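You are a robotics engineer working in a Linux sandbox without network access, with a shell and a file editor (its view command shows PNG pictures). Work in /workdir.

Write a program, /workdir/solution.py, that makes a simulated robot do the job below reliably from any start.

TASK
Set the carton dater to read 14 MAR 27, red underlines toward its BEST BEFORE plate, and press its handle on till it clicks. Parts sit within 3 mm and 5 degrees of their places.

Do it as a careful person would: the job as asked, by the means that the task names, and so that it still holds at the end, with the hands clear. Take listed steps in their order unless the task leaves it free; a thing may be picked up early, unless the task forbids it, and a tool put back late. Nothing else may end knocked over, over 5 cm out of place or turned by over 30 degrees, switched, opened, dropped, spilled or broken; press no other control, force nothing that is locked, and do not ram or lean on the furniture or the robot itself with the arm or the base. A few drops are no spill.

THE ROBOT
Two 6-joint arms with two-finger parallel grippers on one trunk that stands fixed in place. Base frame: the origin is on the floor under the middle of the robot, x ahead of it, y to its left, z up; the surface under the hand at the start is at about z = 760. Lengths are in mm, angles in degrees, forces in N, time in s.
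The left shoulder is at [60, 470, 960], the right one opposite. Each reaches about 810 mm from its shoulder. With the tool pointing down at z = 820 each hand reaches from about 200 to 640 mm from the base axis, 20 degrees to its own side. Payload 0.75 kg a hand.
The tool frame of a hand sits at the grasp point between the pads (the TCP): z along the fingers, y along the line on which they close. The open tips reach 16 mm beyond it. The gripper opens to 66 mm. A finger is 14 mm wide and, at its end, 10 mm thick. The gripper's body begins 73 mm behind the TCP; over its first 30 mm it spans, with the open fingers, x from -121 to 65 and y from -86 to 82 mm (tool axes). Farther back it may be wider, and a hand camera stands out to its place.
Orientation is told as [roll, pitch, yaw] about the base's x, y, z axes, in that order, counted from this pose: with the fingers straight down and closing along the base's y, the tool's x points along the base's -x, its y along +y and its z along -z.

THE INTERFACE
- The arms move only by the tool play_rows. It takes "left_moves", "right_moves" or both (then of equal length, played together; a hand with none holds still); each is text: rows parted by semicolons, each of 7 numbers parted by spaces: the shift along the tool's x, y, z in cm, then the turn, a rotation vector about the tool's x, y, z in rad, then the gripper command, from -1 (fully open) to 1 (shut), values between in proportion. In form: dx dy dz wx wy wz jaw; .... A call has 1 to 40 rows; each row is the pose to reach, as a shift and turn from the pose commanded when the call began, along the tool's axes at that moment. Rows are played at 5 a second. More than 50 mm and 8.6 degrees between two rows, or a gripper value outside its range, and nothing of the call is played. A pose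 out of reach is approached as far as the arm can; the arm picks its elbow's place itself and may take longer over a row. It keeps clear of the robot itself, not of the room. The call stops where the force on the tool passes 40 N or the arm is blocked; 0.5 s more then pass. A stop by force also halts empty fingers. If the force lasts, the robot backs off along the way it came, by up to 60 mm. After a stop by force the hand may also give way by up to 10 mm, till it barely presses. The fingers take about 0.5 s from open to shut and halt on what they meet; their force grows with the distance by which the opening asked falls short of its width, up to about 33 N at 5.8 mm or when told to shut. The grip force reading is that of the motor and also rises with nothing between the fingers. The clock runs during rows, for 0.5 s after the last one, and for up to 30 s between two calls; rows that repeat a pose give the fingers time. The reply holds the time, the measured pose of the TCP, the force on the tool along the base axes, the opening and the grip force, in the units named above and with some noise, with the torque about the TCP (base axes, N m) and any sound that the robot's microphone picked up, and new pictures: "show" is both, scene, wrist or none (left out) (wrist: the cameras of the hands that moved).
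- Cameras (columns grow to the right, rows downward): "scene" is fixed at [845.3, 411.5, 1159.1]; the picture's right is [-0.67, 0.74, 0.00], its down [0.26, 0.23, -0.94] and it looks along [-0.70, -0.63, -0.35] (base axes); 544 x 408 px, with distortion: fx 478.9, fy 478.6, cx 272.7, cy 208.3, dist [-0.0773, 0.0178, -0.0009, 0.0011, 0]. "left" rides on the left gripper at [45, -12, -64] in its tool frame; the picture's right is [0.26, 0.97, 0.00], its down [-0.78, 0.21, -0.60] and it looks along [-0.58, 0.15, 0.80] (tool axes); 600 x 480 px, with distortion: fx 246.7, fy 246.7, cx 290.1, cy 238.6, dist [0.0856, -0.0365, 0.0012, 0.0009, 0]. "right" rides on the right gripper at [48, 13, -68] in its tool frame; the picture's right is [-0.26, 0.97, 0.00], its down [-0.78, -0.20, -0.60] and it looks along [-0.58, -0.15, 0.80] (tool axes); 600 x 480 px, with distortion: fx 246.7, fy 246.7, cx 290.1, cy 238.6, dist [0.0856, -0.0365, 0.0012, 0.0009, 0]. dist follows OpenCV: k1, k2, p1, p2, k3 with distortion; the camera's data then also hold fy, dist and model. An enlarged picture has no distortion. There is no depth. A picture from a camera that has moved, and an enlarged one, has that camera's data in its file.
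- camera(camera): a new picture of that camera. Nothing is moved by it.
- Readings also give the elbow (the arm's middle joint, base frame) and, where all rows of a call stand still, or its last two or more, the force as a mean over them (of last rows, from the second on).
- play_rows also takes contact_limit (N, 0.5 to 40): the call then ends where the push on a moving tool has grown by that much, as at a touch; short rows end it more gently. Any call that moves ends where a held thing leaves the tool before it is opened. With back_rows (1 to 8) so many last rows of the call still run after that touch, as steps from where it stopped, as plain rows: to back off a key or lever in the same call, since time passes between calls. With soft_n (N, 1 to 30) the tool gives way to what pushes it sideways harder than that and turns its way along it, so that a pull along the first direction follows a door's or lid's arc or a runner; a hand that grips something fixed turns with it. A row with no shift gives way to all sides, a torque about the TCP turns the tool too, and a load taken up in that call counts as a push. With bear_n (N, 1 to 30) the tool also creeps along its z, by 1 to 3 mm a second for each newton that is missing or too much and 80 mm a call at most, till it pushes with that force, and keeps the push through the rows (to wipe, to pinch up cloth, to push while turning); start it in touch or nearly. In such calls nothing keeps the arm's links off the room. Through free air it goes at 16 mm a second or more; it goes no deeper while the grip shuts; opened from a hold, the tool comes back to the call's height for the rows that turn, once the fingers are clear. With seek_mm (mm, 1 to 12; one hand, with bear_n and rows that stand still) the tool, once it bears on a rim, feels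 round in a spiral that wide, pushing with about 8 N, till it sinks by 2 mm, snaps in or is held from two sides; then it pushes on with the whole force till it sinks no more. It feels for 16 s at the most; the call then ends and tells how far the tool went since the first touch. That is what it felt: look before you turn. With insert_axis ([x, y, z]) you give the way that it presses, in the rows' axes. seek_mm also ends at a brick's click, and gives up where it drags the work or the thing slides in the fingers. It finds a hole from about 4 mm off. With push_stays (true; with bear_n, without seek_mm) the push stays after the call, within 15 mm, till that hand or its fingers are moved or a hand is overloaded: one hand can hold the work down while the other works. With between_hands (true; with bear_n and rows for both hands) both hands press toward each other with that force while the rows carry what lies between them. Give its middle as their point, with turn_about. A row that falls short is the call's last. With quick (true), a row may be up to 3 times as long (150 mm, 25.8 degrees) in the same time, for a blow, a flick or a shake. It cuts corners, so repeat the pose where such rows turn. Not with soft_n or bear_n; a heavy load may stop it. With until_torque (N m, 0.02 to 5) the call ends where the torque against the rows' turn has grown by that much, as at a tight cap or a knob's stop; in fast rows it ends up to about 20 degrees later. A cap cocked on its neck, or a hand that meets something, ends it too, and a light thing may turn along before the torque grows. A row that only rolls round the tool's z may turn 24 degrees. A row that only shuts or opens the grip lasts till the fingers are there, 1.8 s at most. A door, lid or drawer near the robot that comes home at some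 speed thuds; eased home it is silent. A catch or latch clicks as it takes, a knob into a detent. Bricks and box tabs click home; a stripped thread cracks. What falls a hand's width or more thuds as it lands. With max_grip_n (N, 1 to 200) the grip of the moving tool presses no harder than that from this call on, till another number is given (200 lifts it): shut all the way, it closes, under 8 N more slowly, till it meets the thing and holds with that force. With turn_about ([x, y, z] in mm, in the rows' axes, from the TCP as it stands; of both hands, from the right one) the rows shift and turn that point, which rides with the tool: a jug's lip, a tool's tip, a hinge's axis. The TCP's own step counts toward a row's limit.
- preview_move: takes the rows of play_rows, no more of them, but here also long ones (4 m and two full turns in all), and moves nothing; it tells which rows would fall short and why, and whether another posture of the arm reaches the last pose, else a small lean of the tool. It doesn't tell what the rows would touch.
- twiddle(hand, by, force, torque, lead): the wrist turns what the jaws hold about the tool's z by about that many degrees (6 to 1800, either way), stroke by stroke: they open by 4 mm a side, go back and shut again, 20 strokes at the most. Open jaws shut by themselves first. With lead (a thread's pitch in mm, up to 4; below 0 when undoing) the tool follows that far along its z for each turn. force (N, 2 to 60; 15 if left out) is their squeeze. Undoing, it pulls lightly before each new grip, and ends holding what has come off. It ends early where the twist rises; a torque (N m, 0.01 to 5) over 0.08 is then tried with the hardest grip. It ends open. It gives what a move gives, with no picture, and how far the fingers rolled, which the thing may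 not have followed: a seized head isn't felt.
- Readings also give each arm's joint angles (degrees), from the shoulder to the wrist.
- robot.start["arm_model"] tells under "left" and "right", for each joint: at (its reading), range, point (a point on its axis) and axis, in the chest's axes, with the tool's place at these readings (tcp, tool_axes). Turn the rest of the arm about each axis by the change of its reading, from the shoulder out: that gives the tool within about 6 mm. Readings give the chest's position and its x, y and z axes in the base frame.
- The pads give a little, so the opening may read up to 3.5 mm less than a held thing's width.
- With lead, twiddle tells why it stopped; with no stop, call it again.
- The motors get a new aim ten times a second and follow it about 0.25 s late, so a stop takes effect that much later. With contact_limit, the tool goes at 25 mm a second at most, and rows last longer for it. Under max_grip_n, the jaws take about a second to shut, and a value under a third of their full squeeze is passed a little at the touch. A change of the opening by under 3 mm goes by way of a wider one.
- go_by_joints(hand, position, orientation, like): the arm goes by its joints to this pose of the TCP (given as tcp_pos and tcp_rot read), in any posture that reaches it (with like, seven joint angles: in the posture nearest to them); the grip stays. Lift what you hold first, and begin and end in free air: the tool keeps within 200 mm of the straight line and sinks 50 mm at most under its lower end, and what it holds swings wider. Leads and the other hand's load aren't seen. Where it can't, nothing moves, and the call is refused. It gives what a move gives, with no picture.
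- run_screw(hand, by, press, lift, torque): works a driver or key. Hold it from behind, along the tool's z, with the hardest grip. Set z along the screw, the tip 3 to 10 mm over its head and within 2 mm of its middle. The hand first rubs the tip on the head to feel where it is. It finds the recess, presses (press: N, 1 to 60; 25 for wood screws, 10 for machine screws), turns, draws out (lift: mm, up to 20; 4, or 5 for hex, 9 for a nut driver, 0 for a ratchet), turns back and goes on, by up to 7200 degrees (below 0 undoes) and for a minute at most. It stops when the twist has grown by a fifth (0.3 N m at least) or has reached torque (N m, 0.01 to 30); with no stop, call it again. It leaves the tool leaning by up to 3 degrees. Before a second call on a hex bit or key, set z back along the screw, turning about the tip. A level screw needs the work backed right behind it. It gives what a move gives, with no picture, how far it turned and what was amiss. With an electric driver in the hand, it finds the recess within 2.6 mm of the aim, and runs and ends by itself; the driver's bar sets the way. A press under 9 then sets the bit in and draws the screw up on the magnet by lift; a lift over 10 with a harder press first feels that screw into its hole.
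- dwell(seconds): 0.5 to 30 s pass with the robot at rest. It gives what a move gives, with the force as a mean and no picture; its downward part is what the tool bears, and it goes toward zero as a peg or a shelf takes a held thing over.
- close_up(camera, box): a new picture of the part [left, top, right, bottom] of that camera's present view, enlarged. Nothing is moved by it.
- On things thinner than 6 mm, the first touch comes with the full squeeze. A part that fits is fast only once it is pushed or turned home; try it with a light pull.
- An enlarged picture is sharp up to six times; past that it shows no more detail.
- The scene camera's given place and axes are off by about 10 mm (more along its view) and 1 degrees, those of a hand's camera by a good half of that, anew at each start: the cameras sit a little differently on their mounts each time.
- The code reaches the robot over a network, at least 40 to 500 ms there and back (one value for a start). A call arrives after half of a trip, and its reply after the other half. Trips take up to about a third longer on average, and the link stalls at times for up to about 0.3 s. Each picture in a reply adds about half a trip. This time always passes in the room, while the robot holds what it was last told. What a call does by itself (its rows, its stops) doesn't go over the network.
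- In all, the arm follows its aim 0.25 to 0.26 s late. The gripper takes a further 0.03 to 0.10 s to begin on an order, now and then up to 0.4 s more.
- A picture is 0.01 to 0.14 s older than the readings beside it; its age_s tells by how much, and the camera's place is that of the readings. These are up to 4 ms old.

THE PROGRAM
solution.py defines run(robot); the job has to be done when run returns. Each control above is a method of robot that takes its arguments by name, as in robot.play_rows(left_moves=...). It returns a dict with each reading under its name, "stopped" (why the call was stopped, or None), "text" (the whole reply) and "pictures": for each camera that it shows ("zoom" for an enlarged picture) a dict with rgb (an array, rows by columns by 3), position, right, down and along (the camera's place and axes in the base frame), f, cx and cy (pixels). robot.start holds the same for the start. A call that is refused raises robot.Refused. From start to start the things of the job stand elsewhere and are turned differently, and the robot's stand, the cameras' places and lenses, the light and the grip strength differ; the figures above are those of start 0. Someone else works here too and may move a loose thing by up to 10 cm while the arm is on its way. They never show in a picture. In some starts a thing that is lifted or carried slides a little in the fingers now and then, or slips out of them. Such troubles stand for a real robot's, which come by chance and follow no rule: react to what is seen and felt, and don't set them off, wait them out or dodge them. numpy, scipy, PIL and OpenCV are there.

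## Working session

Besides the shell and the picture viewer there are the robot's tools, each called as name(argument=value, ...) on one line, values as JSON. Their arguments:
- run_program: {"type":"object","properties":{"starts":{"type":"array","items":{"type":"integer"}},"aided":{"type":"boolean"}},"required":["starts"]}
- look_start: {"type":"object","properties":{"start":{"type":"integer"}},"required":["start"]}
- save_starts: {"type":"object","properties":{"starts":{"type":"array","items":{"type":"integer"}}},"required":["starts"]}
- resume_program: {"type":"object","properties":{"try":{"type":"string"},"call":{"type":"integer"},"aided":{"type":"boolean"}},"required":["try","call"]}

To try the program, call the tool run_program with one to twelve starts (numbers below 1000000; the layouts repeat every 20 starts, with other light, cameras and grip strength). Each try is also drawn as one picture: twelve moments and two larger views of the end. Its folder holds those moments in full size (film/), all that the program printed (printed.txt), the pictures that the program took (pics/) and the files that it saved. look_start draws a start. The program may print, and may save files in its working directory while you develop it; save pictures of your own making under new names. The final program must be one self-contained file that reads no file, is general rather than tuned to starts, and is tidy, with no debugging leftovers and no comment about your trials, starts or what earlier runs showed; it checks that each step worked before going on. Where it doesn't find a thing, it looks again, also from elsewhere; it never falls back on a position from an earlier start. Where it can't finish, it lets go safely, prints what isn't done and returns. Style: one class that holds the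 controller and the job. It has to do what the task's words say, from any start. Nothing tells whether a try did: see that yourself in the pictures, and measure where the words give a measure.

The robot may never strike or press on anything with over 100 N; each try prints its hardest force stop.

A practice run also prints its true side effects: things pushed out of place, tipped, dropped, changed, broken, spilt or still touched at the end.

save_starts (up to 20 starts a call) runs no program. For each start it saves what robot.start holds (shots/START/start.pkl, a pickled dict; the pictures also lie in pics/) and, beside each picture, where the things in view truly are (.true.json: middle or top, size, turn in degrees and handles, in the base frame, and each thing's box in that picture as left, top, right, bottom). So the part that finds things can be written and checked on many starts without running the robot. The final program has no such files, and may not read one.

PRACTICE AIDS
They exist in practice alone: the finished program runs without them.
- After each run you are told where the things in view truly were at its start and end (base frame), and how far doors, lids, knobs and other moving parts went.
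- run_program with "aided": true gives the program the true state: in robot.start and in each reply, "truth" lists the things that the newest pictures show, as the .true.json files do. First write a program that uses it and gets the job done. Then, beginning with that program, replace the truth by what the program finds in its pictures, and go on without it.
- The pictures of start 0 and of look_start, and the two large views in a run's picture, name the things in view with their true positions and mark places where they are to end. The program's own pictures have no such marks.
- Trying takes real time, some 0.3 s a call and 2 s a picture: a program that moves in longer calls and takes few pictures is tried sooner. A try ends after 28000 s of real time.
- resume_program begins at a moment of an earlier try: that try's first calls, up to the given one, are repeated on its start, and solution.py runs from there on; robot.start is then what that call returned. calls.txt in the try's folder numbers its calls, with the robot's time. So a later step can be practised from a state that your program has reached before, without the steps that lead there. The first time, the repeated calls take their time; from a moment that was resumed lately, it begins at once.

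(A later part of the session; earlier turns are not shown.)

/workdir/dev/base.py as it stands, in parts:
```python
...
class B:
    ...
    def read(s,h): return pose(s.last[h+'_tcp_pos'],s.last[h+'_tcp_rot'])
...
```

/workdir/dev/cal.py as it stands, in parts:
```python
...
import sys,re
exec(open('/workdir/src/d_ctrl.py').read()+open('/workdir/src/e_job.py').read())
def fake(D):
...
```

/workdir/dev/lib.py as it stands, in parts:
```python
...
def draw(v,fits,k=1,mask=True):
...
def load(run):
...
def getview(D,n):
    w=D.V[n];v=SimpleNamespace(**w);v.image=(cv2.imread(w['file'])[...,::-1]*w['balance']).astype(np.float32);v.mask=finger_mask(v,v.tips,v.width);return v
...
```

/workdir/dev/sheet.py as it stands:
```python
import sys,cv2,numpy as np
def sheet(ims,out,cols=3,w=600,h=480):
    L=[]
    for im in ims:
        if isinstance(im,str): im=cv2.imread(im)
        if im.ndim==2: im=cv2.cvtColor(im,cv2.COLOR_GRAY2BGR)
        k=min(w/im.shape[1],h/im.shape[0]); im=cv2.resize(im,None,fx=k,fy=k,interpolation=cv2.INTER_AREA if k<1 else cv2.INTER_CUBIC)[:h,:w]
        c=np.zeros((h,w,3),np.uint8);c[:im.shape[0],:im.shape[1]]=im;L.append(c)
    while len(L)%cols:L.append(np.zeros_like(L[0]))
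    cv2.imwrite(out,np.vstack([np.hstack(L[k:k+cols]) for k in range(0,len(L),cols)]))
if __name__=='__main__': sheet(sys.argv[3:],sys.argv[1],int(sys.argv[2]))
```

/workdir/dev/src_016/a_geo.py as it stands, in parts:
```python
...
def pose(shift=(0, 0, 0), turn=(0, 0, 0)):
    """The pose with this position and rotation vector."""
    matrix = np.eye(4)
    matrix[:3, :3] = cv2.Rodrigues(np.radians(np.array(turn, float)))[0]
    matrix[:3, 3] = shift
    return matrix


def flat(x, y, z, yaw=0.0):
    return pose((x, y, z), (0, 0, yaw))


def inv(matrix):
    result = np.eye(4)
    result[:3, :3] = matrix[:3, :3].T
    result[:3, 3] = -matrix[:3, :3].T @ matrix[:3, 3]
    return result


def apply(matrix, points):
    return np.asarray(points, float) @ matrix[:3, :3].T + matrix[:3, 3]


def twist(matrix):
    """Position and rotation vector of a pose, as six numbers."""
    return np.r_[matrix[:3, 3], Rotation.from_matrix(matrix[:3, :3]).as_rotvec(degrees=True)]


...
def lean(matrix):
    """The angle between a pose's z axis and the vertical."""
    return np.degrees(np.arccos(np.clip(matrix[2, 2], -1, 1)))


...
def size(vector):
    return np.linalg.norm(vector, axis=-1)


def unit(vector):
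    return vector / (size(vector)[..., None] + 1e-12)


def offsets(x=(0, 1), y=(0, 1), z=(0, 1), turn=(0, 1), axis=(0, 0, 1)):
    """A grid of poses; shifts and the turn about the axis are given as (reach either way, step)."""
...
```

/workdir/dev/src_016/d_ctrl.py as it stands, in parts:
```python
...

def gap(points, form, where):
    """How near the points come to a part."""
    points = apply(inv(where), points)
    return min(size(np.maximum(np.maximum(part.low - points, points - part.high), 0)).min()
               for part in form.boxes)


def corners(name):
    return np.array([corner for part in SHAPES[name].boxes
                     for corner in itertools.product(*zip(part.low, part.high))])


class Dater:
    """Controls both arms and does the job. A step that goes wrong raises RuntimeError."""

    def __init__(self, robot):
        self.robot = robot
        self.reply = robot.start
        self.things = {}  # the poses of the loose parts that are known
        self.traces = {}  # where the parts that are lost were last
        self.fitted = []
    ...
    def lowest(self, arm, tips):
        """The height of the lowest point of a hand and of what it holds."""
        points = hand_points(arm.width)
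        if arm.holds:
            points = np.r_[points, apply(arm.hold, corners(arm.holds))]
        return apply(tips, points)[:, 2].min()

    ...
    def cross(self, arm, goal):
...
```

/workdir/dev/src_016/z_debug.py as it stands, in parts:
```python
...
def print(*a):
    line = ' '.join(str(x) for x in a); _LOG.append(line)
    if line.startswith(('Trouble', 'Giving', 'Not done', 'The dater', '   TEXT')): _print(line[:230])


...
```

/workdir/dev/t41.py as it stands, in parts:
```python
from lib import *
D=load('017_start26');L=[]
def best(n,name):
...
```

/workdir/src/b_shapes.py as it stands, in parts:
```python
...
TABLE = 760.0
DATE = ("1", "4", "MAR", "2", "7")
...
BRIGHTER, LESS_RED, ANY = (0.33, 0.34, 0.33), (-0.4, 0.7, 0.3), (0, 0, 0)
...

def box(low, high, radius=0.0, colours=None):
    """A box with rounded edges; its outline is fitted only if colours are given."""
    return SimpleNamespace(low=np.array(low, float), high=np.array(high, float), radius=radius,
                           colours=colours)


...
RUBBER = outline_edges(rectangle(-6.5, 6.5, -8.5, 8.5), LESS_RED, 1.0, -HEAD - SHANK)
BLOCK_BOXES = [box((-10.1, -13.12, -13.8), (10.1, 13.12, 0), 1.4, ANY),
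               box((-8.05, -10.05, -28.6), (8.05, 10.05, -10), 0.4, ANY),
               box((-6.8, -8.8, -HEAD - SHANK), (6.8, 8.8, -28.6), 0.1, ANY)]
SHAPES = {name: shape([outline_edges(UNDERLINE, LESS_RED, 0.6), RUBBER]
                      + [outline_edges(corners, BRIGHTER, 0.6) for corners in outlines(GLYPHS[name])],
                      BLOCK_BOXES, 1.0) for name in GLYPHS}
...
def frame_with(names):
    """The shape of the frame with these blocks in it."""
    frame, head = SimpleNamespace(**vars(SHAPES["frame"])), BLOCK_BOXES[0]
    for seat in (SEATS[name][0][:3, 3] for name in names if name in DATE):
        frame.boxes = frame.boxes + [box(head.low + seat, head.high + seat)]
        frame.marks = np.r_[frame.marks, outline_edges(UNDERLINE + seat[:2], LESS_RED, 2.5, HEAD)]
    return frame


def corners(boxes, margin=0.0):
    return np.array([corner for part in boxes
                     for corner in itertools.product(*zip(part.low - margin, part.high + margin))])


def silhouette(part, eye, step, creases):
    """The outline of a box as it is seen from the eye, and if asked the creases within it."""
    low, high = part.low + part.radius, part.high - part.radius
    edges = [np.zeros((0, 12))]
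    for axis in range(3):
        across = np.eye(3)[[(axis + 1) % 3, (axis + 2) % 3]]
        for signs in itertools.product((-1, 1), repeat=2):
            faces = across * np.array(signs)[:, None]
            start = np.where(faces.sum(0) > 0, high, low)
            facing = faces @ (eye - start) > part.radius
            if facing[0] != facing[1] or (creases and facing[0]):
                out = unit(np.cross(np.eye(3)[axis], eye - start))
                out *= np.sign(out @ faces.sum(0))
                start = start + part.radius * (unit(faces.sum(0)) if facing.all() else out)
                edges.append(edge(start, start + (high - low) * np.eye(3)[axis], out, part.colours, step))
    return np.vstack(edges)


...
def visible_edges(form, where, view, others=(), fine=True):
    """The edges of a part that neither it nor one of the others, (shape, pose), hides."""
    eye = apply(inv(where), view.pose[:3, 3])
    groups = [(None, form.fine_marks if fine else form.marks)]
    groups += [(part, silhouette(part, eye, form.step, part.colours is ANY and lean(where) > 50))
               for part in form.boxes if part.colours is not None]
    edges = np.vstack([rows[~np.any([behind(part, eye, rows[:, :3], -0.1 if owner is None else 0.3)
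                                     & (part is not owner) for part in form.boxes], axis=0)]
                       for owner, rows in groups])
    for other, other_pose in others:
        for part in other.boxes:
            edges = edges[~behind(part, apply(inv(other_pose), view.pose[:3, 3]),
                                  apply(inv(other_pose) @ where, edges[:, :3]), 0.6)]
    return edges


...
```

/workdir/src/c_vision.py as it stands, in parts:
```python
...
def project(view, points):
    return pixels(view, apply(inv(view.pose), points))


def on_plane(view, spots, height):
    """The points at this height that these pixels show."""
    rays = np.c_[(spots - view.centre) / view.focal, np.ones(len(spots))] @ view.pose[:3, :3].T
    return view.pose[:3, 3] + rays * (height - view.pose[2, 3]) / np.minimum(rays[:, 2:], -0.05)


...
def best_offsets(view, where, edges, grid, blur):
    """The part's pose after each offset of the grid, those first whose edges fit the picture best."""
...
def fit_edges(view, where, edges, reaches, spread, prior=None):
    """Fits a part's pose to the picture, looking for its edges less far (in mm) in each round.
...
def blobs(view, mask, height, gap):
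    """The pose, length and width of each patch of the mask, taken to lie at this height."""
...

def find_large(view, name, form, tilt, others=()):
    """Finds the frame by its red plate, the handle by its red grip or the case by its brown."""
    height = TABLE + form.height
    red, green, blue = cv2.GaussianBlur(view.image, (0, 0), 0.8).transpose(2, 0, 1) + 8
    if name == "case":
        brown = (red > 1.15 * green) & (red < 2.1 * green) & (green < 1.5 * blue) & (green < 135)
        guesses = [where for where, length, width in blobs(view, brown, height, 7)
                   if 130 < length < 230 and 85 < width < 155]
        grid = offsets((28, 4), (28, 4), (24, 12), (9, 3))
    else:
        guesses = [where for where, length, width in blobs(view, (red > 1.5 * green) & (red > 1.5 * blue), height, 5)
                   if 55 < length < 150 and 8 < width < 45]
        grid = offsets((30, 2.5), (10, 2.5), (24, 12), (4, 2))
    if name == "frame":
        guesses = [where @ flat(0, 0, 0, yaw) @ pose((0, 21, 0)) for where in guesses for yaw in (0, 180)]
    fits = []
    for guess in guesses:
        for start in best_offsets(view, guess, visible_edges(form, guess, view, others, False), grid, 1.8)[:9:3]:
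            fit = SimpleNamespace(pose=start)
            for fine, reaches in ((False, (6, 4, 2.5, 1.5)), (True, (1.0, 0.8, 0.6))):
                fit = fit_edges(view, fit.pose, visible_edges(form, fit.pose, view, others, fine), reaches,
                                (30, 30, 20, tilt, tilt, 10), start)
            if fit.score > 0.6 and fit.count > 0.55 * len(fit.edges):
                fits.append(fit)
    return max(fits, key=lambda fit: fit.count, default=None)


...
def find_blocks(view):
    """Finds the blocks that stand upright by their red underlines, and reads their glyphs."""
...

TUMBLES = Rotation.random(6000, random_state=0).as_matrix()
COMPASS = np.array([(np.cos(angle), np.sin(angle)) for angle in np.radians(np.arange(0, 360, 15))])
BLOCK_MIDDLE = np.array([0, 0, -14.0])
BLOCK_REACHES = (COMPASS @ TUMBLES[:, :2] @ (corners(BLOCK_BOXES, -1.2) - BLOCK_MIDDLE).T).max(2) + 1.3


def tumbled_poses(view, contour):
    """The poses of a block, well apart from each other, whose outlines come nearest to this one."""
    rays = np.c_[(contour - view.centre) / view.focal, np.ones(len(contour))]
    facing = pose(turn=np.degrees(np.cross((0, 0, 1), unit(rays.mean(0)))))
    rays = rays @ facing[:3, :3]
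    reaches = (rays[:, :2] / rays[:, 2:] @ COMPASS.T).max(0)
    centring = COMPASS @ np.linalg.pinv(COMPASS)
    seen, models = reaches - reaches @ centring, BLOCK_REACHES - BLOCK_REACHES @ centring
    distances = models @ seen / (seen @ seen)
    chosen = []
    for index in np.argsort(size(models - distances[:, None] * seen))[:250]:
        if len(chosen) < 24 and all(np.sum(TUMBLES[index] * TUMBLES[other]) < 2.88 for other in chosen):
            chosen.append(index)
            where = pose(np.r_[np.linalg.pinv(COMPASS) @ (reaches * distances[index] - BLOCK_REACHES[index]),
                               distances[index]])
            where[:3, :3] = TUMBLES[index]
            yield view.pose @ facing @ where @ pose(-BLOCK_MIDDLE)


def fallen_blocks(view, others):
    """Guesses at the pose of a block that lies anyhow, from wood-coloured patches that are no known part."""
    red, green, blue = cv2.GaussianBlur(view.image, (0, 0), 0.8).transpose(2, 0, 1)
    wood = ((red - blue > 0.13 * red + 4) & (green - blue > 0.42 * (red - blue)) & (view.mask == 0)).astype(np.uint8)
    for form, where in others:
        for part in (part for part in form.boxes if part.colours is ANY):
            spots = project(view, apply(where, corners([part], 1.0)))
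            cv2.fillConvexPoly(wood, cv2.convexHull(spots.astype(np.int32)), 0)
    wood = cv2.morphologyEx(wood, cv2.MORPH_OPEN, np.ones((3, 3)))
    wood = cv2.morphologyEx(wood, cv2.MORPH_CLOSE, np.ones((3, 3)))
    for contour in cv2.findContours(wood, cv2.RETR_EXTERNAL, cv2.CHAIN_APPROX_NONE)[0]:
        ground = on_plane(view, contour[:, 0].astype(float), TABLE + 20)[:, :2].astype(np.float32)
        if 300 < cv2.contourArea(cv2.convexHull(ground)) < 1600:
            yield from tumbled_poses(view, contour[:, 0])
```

```bash
cd /workdir/src; cat >> c_vision.py <<'E'


def fallen_handles(view):
    """Guesses at the pose of a handle that lies anyhow, from the red of its grip."""
    form, grid = SHAPES["handle"], offsets((16, 4), (6, 3), (6, 3), (6, 6))
    for height in TABLE + np.array([12, 35, 58]):
        for bar, roll in itertools.product(red_bars(view, height), range(-150, 151, 25)):
            guess = bar @ pose(turn=(roll, 0, 0)) @ pose((0, 0, 9.6))
            yield best_offsets(view, guess, visible_edges(form, guess, view), grid, 1.8)[0]


def find_fallen(view, name, others):
    """Finds a part in any pose in which it rests on the table or on other parts."""
    form, fits = SHAPES[name], []
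    rounds = ((5, 3, 2), (1.2, 0.8, 0.6)) if name == "handle" else ((2.5, 1.5), (1.0, 0.6, 0.4))
    for guess in fallen_handles(view) if name == "handle" else fallen_blocks(view, others):
        fit = SimpleNamespace(pose=guess)
        for reaches in rounds:
            fit = fit_edges(view, fit.pose, visible_edges(form, fit.pose, view, others), reaches, (10,) * 6, guess)
        if fit.score > 0.75 and fit.count > 110 and rests(form, fit.pose, others):
            fits.append(fit)
    return max(fits, key=lambda fit: fit.count * fit.score**2, default=None)
E
python - <<'E'
s=open('/workdir/src/c_vision.py').read()
s=s.replace('''def find_large(view''','''def red_bars(view, height):
    """The poses of the red patches that may be the frame's plate or the handle's grip."""
    red, green, blue = cv2.GaussianBlur(view.image, (0, 0), 0.8).transpose(2, 0, 1) + 8
    return [where for where, length, width in blobs(view, (red > 1.5 * green) & (red > 1.5 * blue), height, 5)
            if 55 < length < 150 and 8 < width < 45]


def rests(form, where, others):
    """Whether a part can be here: neither in the air nor in the table or in another part."""
    points = apply(where, corners(form.boxes))
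    middle = apply(where, (form.boxes[0].low + form.boxes[0].high) / 2)[None]
    return -8 < points[:, 2].min() - TABLE < 42 and all(gap(middle, *other) > 3 for other in others)


def find_large(view''')
s=s.replace('''    red, green, blue = cv2.GaussianBlur(view.image, (0, 0), 0.8).transpose(2, 0, 1) + 8
    if name == "case":
''','''    if name == "case":
        red, green, blue = cv2.GaussianBlur(view.image, (0, 0), 0.8).transpose(2, 0, 1) + 8
''')
s=s.replace('''        guesses = [where for where, length, width in blobs(view, (red > 1.5 * green) & (red > 1.5 * blue), height, 5)
                   if 55 < length < 150 and 8 < width < 45]
        grid''','''        guesses = red_bars(view, height)
        grid''')
open('/workdir/src/c_vision.py','w').write(s)
d=open('/workdir/src/d_ctrl.py').read()
a=d.index("def gap(points");b=d.index("class Dater")
d=d[:a]+d[b:]
import re
d=d.replace("corners(arm.holds)","corners(SHAPES[arm.holds].boxes)").replace("corners(name)","corners(SHAPES[name].boxes)")
open('/workdir/src/d_ctrl.py','w').write(d)
e=open('/workdir/src/e_job.py').read()
e=e.replace("corners(name)","corners(SHAPES[name].boxes)")
open('/workdir/src/e_job.py','w').write(e)
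s=open('/workdir/src/b_shapes.py').read()
s=s.replace('''def silhouette(''','''def gap(points, form, where):
    """How near the points come to a part."""
    points = apply(inv(where), points)
    return min(size(np.maximum(np.maximum(part.low - points, points - part.high), 0)).min()
               for part in form.boxes)


def silhouette(''')
open('/workdir/src/b_shapes.py','w').write(s)
E
cd ../dev; cat > t40.py <<'E'
from lib import *
import sys
L=[]
S={'b':[('017_start26',[(39,'MAR'),(38,'MAR'),(40,'MAR'),(57,'MAR'),(44,'2'),(45,'2'),(46,'2'),(68,'2'),(62,'3'),(63,'3'),(64,'3'),(58,'9')])],
   'h':[('017_start26',[(68,'handle'),(69,'handle'),(70,'handle'),(64,'handle')]),('016_start4',[(n,'handle') for n in(76,77,78,80,81,83,126,127)])]}[sys.argv[1]]
for r,cases in S:
  D=load(r)
  for n,name in cases:
    v=getview(D,n);t0=time.time()
    others=[(frame_with(DATE) if k=='frame' and r[:3]=='016' else SHAPES[k],w) for k,w in v.things.items()]+[(SHAPES[b.name],b.pose) for b in find_blocks(v) if b.name!=name and b.name not in v.things and r[:3]!='016']
    f=find_fallen(v,name,others)
    print(n,name,'%.1fs'%(time.time()-t0),end=' ')
    if f is None: print(None)
    else: print('sc %.2f n %d low %.1f'%(f.score,f.count,apply(f.pose,corners(SHAPES[name].boxes))[:,2].min()-TABLE),apply(f.pose,(0,0,-SHAPES[name].height/2)),'axis',f.pose[:3,2],'x',f.pose[:3,0],'lean %.0f'%lean(f.pose))
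    im=draw(v,[f],2 if name!='handle' else 1,False)
    if name!='handle':
        c=project(v,apply(f.pose,(0,0,-15)))*2 if f else np.array([600,480])
        im=cv2.getRectSubPix(im,(480,384),tuple(map(float,c)))
    cv2.putText(im,str(n),(5,22),0,.8,(0,255,255),2);L.append(im)
sheet(L,sys.argv[2],4,480,384)
E
(python t40.py b b.png > o1.txt & python t40.py h a.png > o2.txt; wait); cat o1.txt o2.txt
```

```text
39 MAR 4.7s None
38 MAR 5.9s None
40 MAR 7.0s None
57 MAR 2.0s sc 0.76 n 254 low 13.7 [325.75  75.27 789.34] axis [ 0.01 -0.   -1.  ] x [-0.75  0.66 -0.01] lean 180
44 2 3.5s sc 0.96 n 303 low -0.0 [337.04 -53.14 769.96] axis [ 0.35 -0.93  0.14] x [-0.06  0.13  0.99] lean 82
45 2 7.1s sc 0.89 n 288 low 0.2 [337.02 -53.49 770.06] axis [ 0.34 -0.93  0.13] x [ 0.05 -0.12 -0.99] lean 83
46 2 2.8s sc 0.88 n 298 low -0.3 [337.49 -53.27 769.52] axis [ 0.35 -0.93  0.14] x [ 0.05 -0.13 -0.99] lean 82
68 2 2.0s sc 0.83 n 335 low 1.2 [336.64 -54.94 771.08] axis [ 0.34 -0.93  0.13] x [ 0.05 -0.12 -0.99] lean 83
62 3 3.2s sc 0.94 n 305 low -1.7 [ 342.77 -178.53  771.49] axis [ 0.99 -0.1   0.02] x [ 0.1   0.99 -0.01] lean 89
63 3 1.8s sc 0.89 n 232 low 1.5 [ 342.1  -179.41  774.95] axis [ 0.99 -0.1  -0.02] x [-0.1  -0.99  0.  ] lean 91
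64 3 1.6s sc 0.78 n 232 low -2.1 [ 346.31 -179.95  771.56] axis [ 0.95 -0.1   0.28] x [ 0.11  0.99 -0.03] lean 73
58 9 3.2s None
68 handle 15.2s sc 0.80 n 412 low 0.0 [ 345.38 -184.99  785.79] axis [ 0.84 -0.18 -0.51] x [0.21 0.98 0.  ] lean 121
69 handle 17.7s sc 0.84 n 403 low 0.6 [ 344.81 -185.33  786.25] axis [ 0.84 -0.18 -0.51] x [0.21 0.98 0.  ] lean 121
70 handle 14.7s sc 0.89 n 298 low 0.3 [ 345.35 -185.2   786.26] axis [ 0.84 -0.17 -0.51] x [0.2  0.98 0.01] lean 121
64 handle 6.6s None
76 handle 6.7s sc 0.84 n 488 low 2.1 [ 366.31 -286.05  777.37] axis [-0.48  0.86 -0.16] x [ 0.87  0.49 -0.  ] lean 99
77 handle 6.8s sc 0.91 n 527 low 1.4 [ 365.43 -286.24  776.62] axis [-0.48  0.86 -0.15] x [0.87 0.49 0.  ] lean 99
78 handle 6.6s sc 0.84 n 295 low 1.1 [ 365.95 -286.23  777.41] axis [-0.48  0.86 -0.17] x [ 0.87  0.49 -0.01] lean 100
80 handle 7.2s sc 0.86 n 503 low 3.0 [ 366.27 -284.79  778.17] axis [-0.48  0.86 -0.14] x [0.87 0.49 0.  ] lean 98
81 handle 6.5s sc 0.88 n 506 low 0.8 [ 365.59 -285.62  776.58] axis [-0.48  0.87 -0.14] x [0.87 0.48 0.01] lean 98
83 handle 14.6s sc 0.96 n 210 low -1.9 [ 367.16 -286.49  775.46] axis [-0.46  0.87 -0.17] x [ 0.89  0.46 -0.03] lean 100
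126 handle 9.1s None
127 handle 7.8s None
```

View /workdir/dev/a.png

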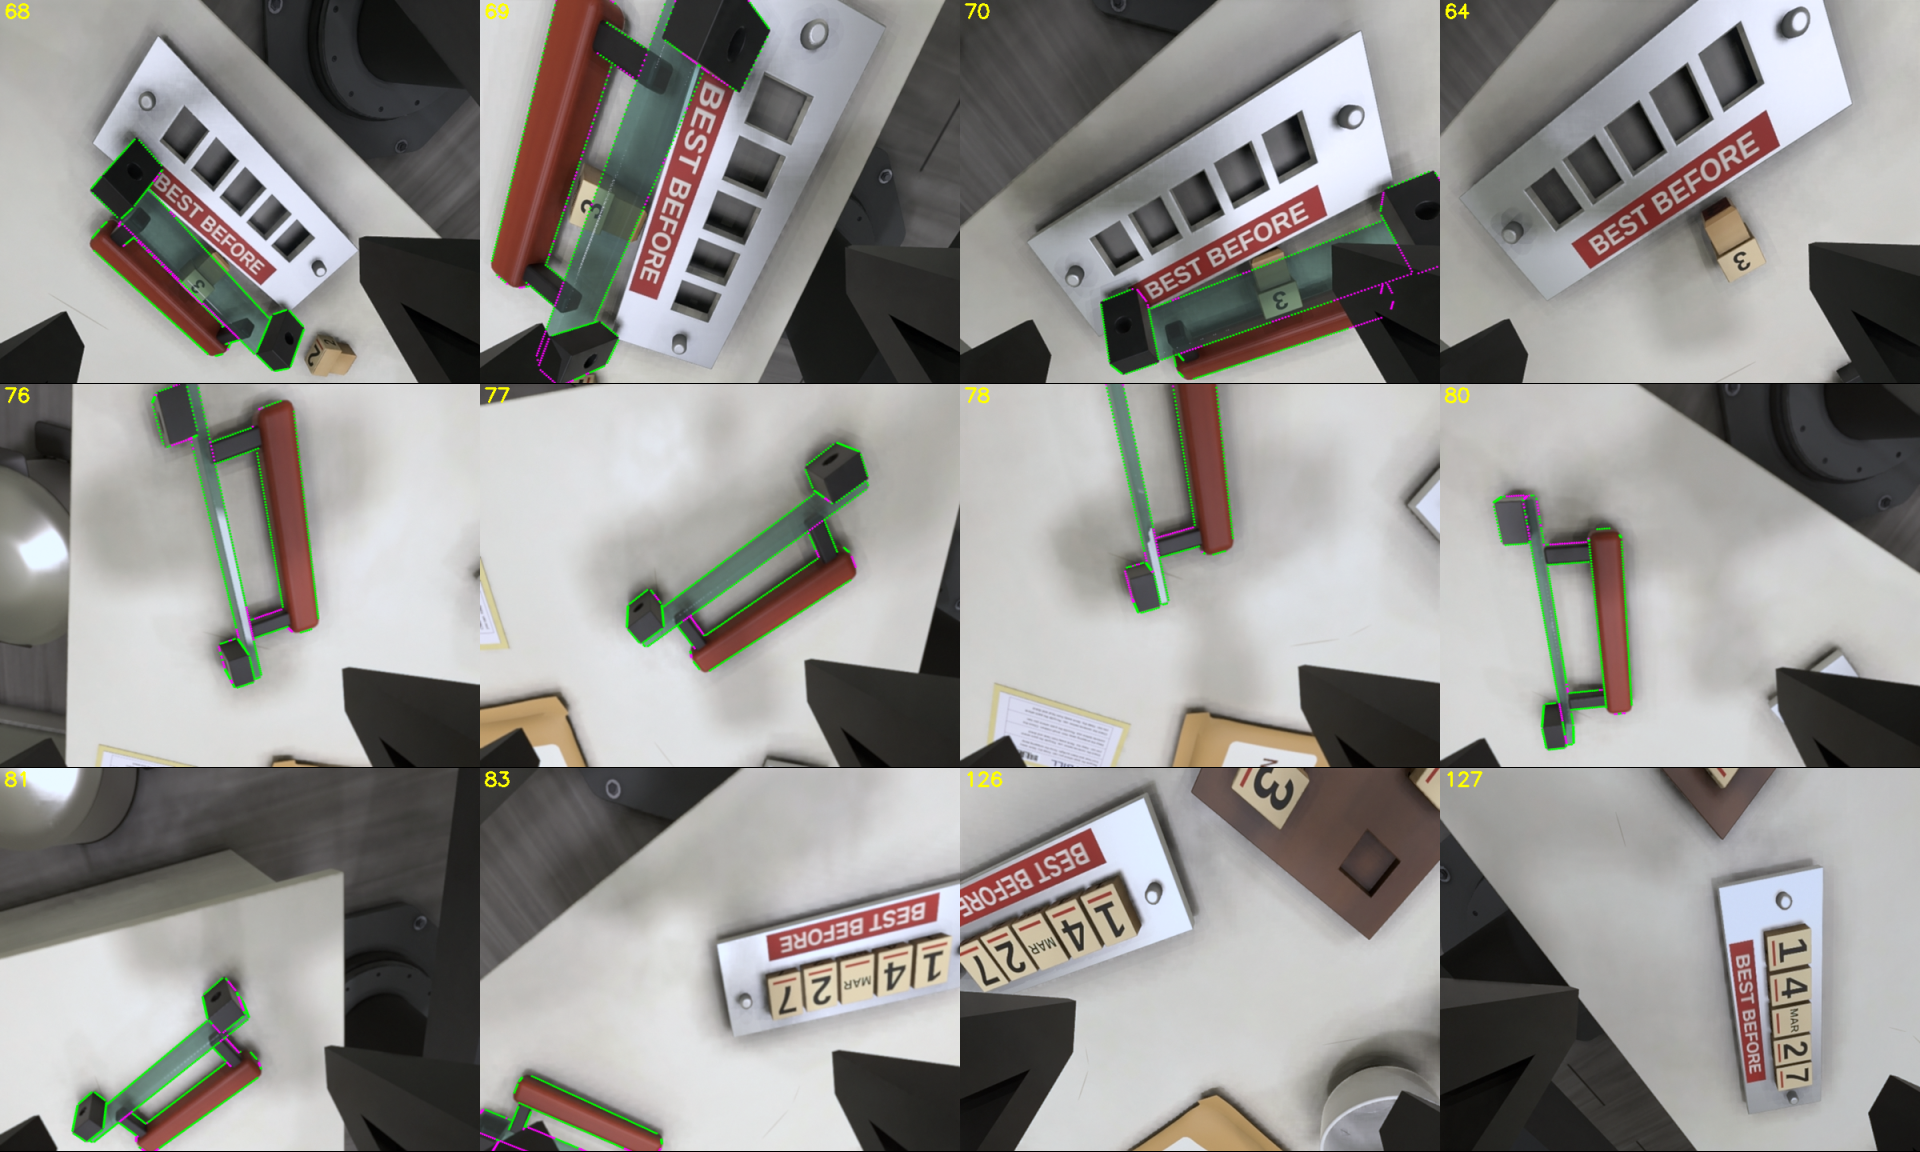

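```bash
cd /workdir/dev; cat > t43.py <<'E'
from lib import *
D=load('017_start26');L=[]
true=flat(325.75,75.27,774,-41.3)@pose(turn=(0,180,0))
for n,name in [(39,'MAR'),(38,'MAR'),(40,'MAR'),(57,'MAR')]:
    v=getview(D,n)
    others=[(SHAPES[k],w) for k,w in v.things.items()]+[(SHAPES[b.name],b.pose) for b in find_blocks(v) if b.name!=name and b.name not in v.things]
    G=list(fallen_blocks(v,others))
    def ff(g):
        f=SimpleNamespace(pose=g)
        for reaches in((2.5,1.5),(1.0,0.6,0.4)): f=fit_edges(v,f.pose,visible_edges(SHAPES[name],f.pose,v,others),reaches,(10,)*6,g)
        return f
    fits=sorted([ff(g) for g in G],key=lambda f:-f.count*f.score**2)
    e=sorted((min(size(twist(inv(true@flat(0,0,0,y))@g)[3:]) for y in(0,180)),size(apply(g,(0,0,-15))-apply(true,(0,0,-15)))) for g in G)[:2]
    t=ff(true);print(n,'nearest guesses',np.array(e).ravel(),'best %.2f %d'%(fits[0].score,fits[0].count),'from truth %.2f %d'%(t.score,t.count))
    for f in (fits[0],t):
        im=draw(v,[f],3,False);c=project(v,apply(true,(0,0,-15)))*3
        L.append(cv2.getRectSubPix(im,(480,480),tuple(map(float,c))))
sheet(L[::2]+L[1::2],'a.png',4,480,480)
E
python t43.py
```

```text
39 nearest guesses [ 6.98  8.71 10.66  9.25] best 0.67 216 from truth 0.69 212
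38 nearest guesses [ 34.09 284.9   36.69  54.97] best 0.44 165 from truth 0.87 279
40 nearest guesses [6.02 4.93 9.7  6.84] best 0.74 213 from truth 0.93 263
57 nearest guesses [ 9.12  4.04 12.29  0.72] best 0.76 254 from truth 0.77 255
```

View /workdir/dev/a.png

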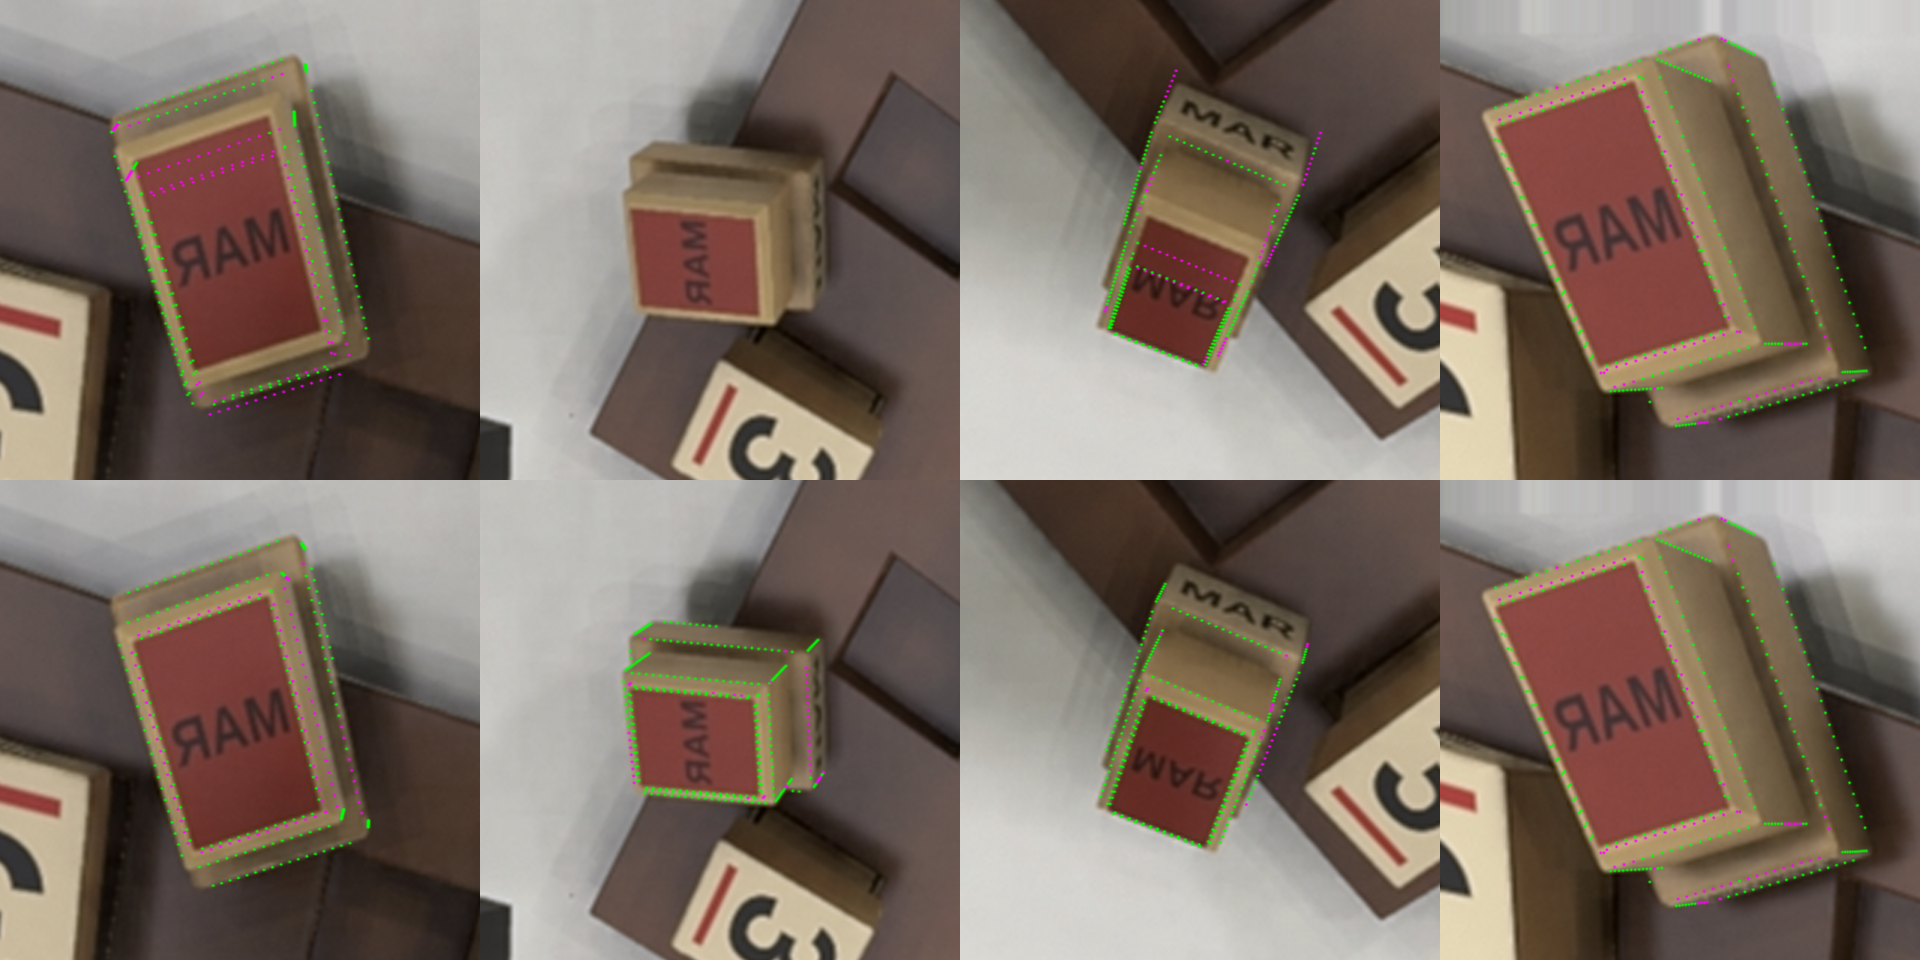

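```bash
cd /workdir/src; python - <<'E'
s=open('b_shapes.py').read()
s=s.replace("(6.8, 8.8, -28.6), 0.1, ANY)]","(6.8, 8.8, -28.6))]")
open('b_shapes.py','w').write(s)
s=open('c_vision.py').read()
a=s.index("TUMBLES = ")
s=s[:a]+'''TUMBLES = Rotation.random(6000, random_state=0).as_matrix()
COMPASS = np.array([(np.cos(angle), np.sin(angle)) for angle in np.radians(np.arange(0, 360, 15))])
BLOCK_MIDDLE = np.array([0, 0, -14.0])
BLOCK_REACHES = (COMPASS @ TUMBLES[:, :2] @ (corners(BLOCK_BOXES, -1.0) - BLOCK_MIDDLE).T).max(2) + 1.2
WOBBLES = np.array([pose(BLOCK_MIDDLE + 0.8 * wobble[:3], 6 * wobble[3:]) @ pose(-BLOCK_MIDDLE)
                    for wobble in np.random.default_rng(0).normal(size=(1500, 6))])


def wooden_patches(view, others):
    """The outlines of the patches that have a block's colour and size but are none of the others."""
    red, green, blue = cv2.GaussianBlur(view.image, (0, 0), 0.8).transpose(2, 0, 1)
    wood = (red - blue > 0.13 * red + 4) & (green - blue > 0.42 * (red - blue)) & (view.mask == 0)
    wood = cv2.morphologyEx(wood.astype(np.uint8), cv2.MORPH_CLOSE, np.ones((5, 5)))
    for form, where in others:
        for part in (part for part in form.boxes if part.wooden):
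            spots = project(view, apply(where, corners([part], 1.5)))
            cv2.fillConvexPoly(wood, cv2.convexHull(spots.astype(np.int32)), 0)
    wood = cv2.morphologyEx(wood, cv2.MORPH_OPEN, np.ones((3, 3)))
    for contour in cv2.findContours(wood, cv2.RETR_EXTERNAL, cv2.CHAIN_APPROX_NONE)[0]:
        ground = on_plane(view, contour[:, 0].astype(float), TABLE + 20)[:, :2].astype(np.float32)
        if 250 < cv2.contourArea(cv2.convexHull(ground)) < 1700:
            yield contour[:, 0].astype(float)


def tumbled_blocks(view, contour):
    """The poses of a block, well apart from each other, whose outlines come nearest to this one."""
    rays = np.c_[(contour - view.centre) / view.focal, np.ones(len(contour))]
    facing = pose(turn=np.degrees(np.cross((0, 0, 1), unit(rays.mean(0)))))
    rays = rays @ facing[:3, :3]
    reaches = (rays[:, :2] / rays[:, 2:] @ COMPASS.T).max(0)
    centring = COMPASS @ np.linalg.pinv(COMPASS)
    seen, models = reaches - reaches @ centring, BLOCK_REACHES - BLOCK_REACHES @ centring
    distances = models @ seen / (seen @ seen)
    chosen = []
    for index in np.argsort(size(models - distances[:, None] * seen))[:400]:
        if len(chosen) < 40 and all(np.sum(TUMBLES[index] * TUMBLES[other]) < 2.9 for other in chosen):
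            chosen.append(index)
            shift = np.linalg.pinv(COMPASS) @ (reaches * distances[index] - BLOCK_REACHES[index])
            where = pose((*shift, distances[index]))
            where[:3, :3] = TUMBLES[index]
            yield view.pose @ facing @ where @ pose(-BLOCK_MIDDLE)


def find_fallen(view, name, others):
    """Finds a part in any pose in which it may rest on the table or on other parts."""
    form, fits = SHAPES[name], []
    if name == "handle":
        guesses = [bar @ pose(turn=(roll, 0, 0)) @ pose((0, 0, 9.6)) for height in (15, 50)
                   for bar in red_bars(view, TABLE + height) for roll in range(-150, 151, 25)]
        grid, blur, rounds = offsets((16, 4), (6, 3), (6, 3), (6, 6)), 1.8, ((5, 3, 2), (1.2, 0.8, 0.6))
    else:
        guesses = [where for contour in wooden_patches(view, others) for where in tumbled_blocks(view, contour)]
        grid, blur, rounds = WOBBLES, 0.5, ((1.5, 1.0), (0.6, 0.4, 0.4))
    for guess in guesses:
        fit = SimpleNamespace(pose=best_offsets(view, guess, visible_edges(form, guess, view), grid, blur)[0])
        for reaches in rounds:
            fit = fit_edges(view, fit.pose, visible_edges(form, fit.pose, view, others), reaches, (10,) * 6, guess)
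        if fit.score > 0.72 and fit.count > 110 and rests(form, fit.pose, others):
            fits.append(fit)
    return max(fits, key=lambda fit: fit.count * fit.score**2, default=None)


'''
open('c_vision.py','w').write(s)
s=open('b_shapes.py').read()
s=s.replace('''def box(low, high, radius=0.0, colours=None):''','''def box(low, high, radius=0.0, colours=None, wooden=False):''')
s=s.replace('''                           colours=colours)''','''                           colours=colours, wooden=wooden)''')
s=s.replace("0), 1.4, ANY),","0), 1.4, ANY, wooden=True),").replace("-10), 0.4, ANY),","-10), 0.4, ANY, wooden=True),")
s=s.replace("[box(head.low + seat, head.high + seat)]","[box(head.low + seat, head.high + seat, wooden=True)]")
s=s.replace("part.colours is ANY and lean(where) > 50","part.wooden and lean(where) > 50")
open('b_shapes.py','w').write(s)
E
cd ../dev; (python t40.py b b.png > o1.txt & python t40.py h a.png > o2.txt; wait); cat o1.txt; cut -c1-80 o2.txt
```

```text
39 MAR 15.1s None
38 MAR 11.4s None
40 MAR 11.6s sc 0.89 n 195 low 12.3 [324.9   74.82 787.98] axis [ 0.   -0.01 -1.  ] x [-0.76  0.65 -0.01] lean 179
57 MAR 5.8s sc 0.86 n 219 low 13.6 [325.76  75.25 789.21] axis [ 0.01 -0.   -1.  ] x [ 0.76 -0.66  0.01] lean 180
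44 2 15.9s sc 0.92 n 256 low -4.5 [337.88 -54.56 765.57] axis [ 0.35 -0.93  0.13] x [-0.06  0.11  0.99] lean 83
45 2 17.0s sc 0.90 n 233 low 0.4 [336.96 -53.45 770.25] axis [ 0.34 -0.93  0.13] x [ 0.05 -0.12 -0.99] lean 83
46 2 6.3s sc 0.90 n 239 low -3.8 [337.57 -54.51 766.06] axis [ 0.35 -0.93  0.13] x [-0.05  0.12  0.99] lean 83
68 2 6.2s sc 0.84 n 324 low 1.8 [336.41 -55.14 771.9 ] axis [ 0.35 -0.93  0.09] x [ 0.05 -0.08 -1.  ] lean 85
62 3 12.5s sc 0.95 n 245 low -1.1 [ 342.64 -178.64  772.02] axis [ 0.99 -0.1   0.02] x [ 0.1   1.   -0.01] lean 89
63 3 6.0s sc 0.90 n 203 low 1.5 [ 342.08 -179.39  774.93] axis [ 0.99 -0.1  -0.02] x [-0.1 -1.   0. ] lean 91
64 3 5.4s sc 0.80 n 218 low -4.4 [ 343.82 -179.09  768.98] axis [ 1.   -0.08 -0.  ] x [-0.08 -1.   -0.02] lean 90
58 9 9.1s sc 1.00 n 295 low 13.9 [377.39 133.93 789.49] axis [-0.01 -0.    1.  ] x [ 0.32 -0.95 -0.  ] lean 0
68 handle 11.3s sc 0.80 n 413 low 0.0 [ 345.38 -184.99  785.79] axis [ 0.84 -0.1
69 handle 10.4s sc 0.84 n 403 low 0.6 [ 344.81 -185.33  786.25] axis [ 0.84 -0.1
70 handle 8.4s sc 0.89 n 298 low 0.3 [ 345.35 -185.2   786.26] axis [ 0.84 -0.17
64 handle 4.5s None
76 handle 4.4s sc 0.84 n 487 low 2.1 [ 366.31 -286.05  777.38] axis [-0.48  0.86
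77 handle 4.4s sc 0.91 n 527 low 1.4 [ 365.43 -286.25  776.63] axis [-0.48  0.86
78 handle 4.8s sc 0.83 n 294 low 1.1 [ 365.95 -286.22  777.34] axis [-0.48  0.86
80 handle 4.4s sc 0.86 n 486 low 2.9 [ 366.3  -284.79  778.08] axis [-0.48  0.86
81 handle 4.1s sc 0.88 n 506 low 0.8 [ 365.59 -285.63  776.59] axis [-0.48  0.87
83 handle 9.0s sc 0.96 n 211 low -2.0 [ 367.14 -286.51  775.45] axis [-0.46  0.8
126 handle 4.7s None
127 handle 3.1s None
```

View /workdir/dev/b.png

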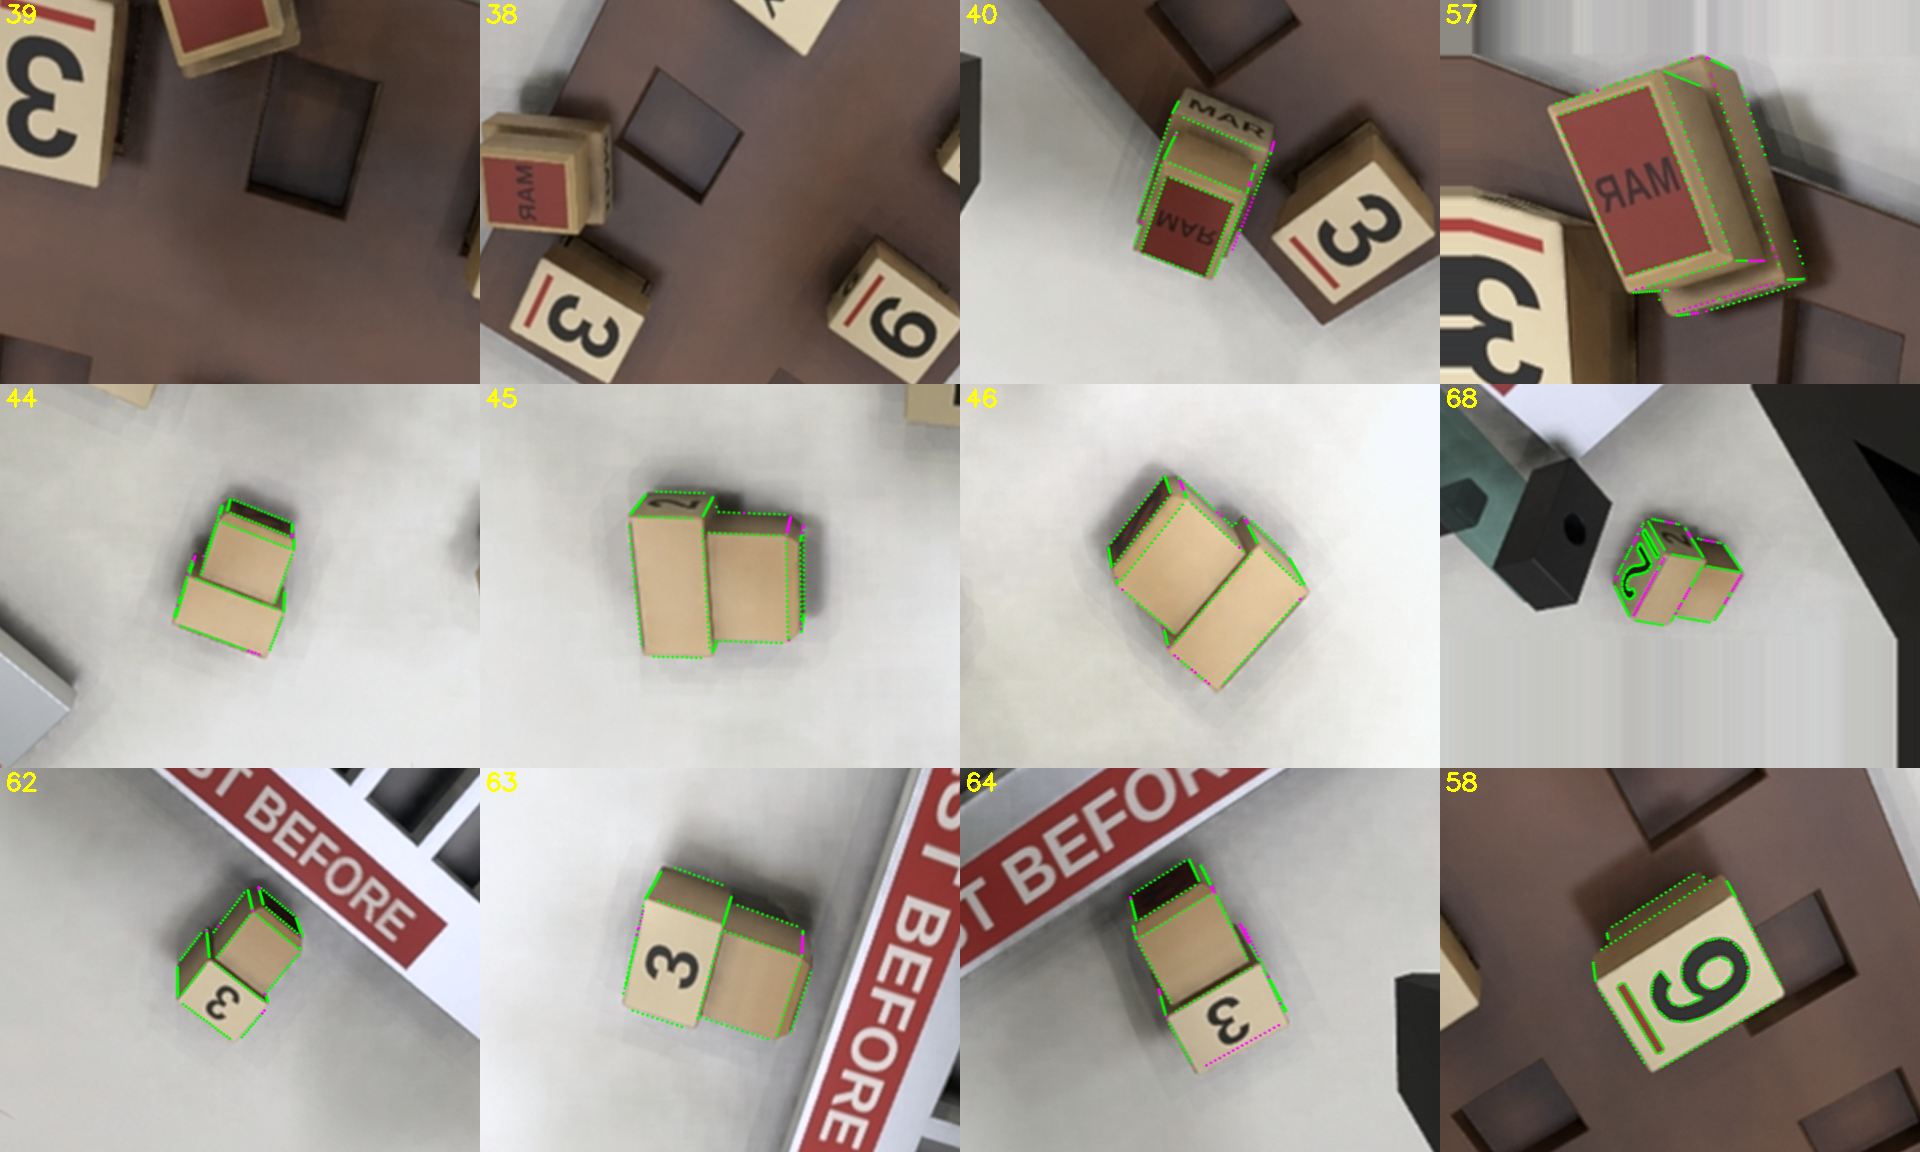

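```bash
cd /workdir/dev; cat > t44.py <<'E'
from lib import *
D=load('017_start26');L=[]
true=flat(325.75,75.27,774,-41.3)@pose(turn=(0,180,0))
for n,name in [(39,'MAR'),(38,'MAR'),(56,'MAR')]:
    v=getview(D,n)
    others=[(SHAPES[k],w) for k,w in v.things.items()]+[(SHAPES[b.name],b.pose) for b in find_blocks(v) if b.name!=name and b.name not in v.things]
    im=draw(v,[],1,False)
    for c in wooden_patches(v,others):
        cv2.polylines(im,[c.astype(np.int32)],True,(255,0,0))
        G=list(tumbled_blocks(v,c))
        e=sorted((min(size(twist(inv(true@flat(0,0,0,y))@g)[3:]) for y in(0,180)),size(apply(g,(0,0,-15))-apply(true,(0,0,-15))),i) for i,g in enumerate(G))[:3]
        if e[0][1]<30:
          for _,_,i in e:
            g=G[i];s=best_offsets(v,g,visible_edges(SHAPES[name],g,v),WOBBLES,.5)[0];f=SimpleNamespace(pose=s)
            for reaches in((1.5,1.0),(0.6,0.4,0.4)): f=fit_edges(v,f.pose,visible_edges(SHAPES[name],f.pose,v,others),reaches,(10,)*6,g)
            print(n,[twist(inv(true)@x)[:5].round(0) for x in(g,s,f.pose)],f.score,f.count,rests(SHAPES[name],f.pose,others))
    L.append(im)
sheet(L,'a.png',3,600,480)
E
python t44.py
```

```text
39 [array([-1.,  1., 11.,  6.,  6.]), array([-3., -1., 11., -5., -3.]), array([-3., -0., 14., -4., -0.])] 0.558974358974359 109 False
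39 [array([ -1.,   2.,  11., -10.,   3.]), array([-2., -1., 12.,  3., -2.]), array([-3., -0., 14.,  0., -3.])] 0.5505050505050505 109 False
39 [array([-2., -1., 12., 10., -7.]), array([-3.,  2., 13., -0., -5.]), array([-1.,  3., 14., -3., -2.])] 0.5625 108 False
56 [array([ -9.,  -5.,  20.,   9., -25.]), array([-10.,  -7.,  19.,   7., -30.]), array([-10., -11.,  27.,  10., -23.])] 0.4967741935483871 77 False
56 [array([-9., -8., 23., 28., 31.]), array([-10.,  -9.,  23.,  40.,  31.]), array([-12., -11.,  21.,  44.,  32.])] 0.4157303370786517 37 False
56 [array([-21.,  -9.,  46., -12., -30.]), array([-19., -13.,  49.,  -1., -24.]), array([-22.,  -8.,  46., -12., -33.])] 0.4915254237288136 29 False
```

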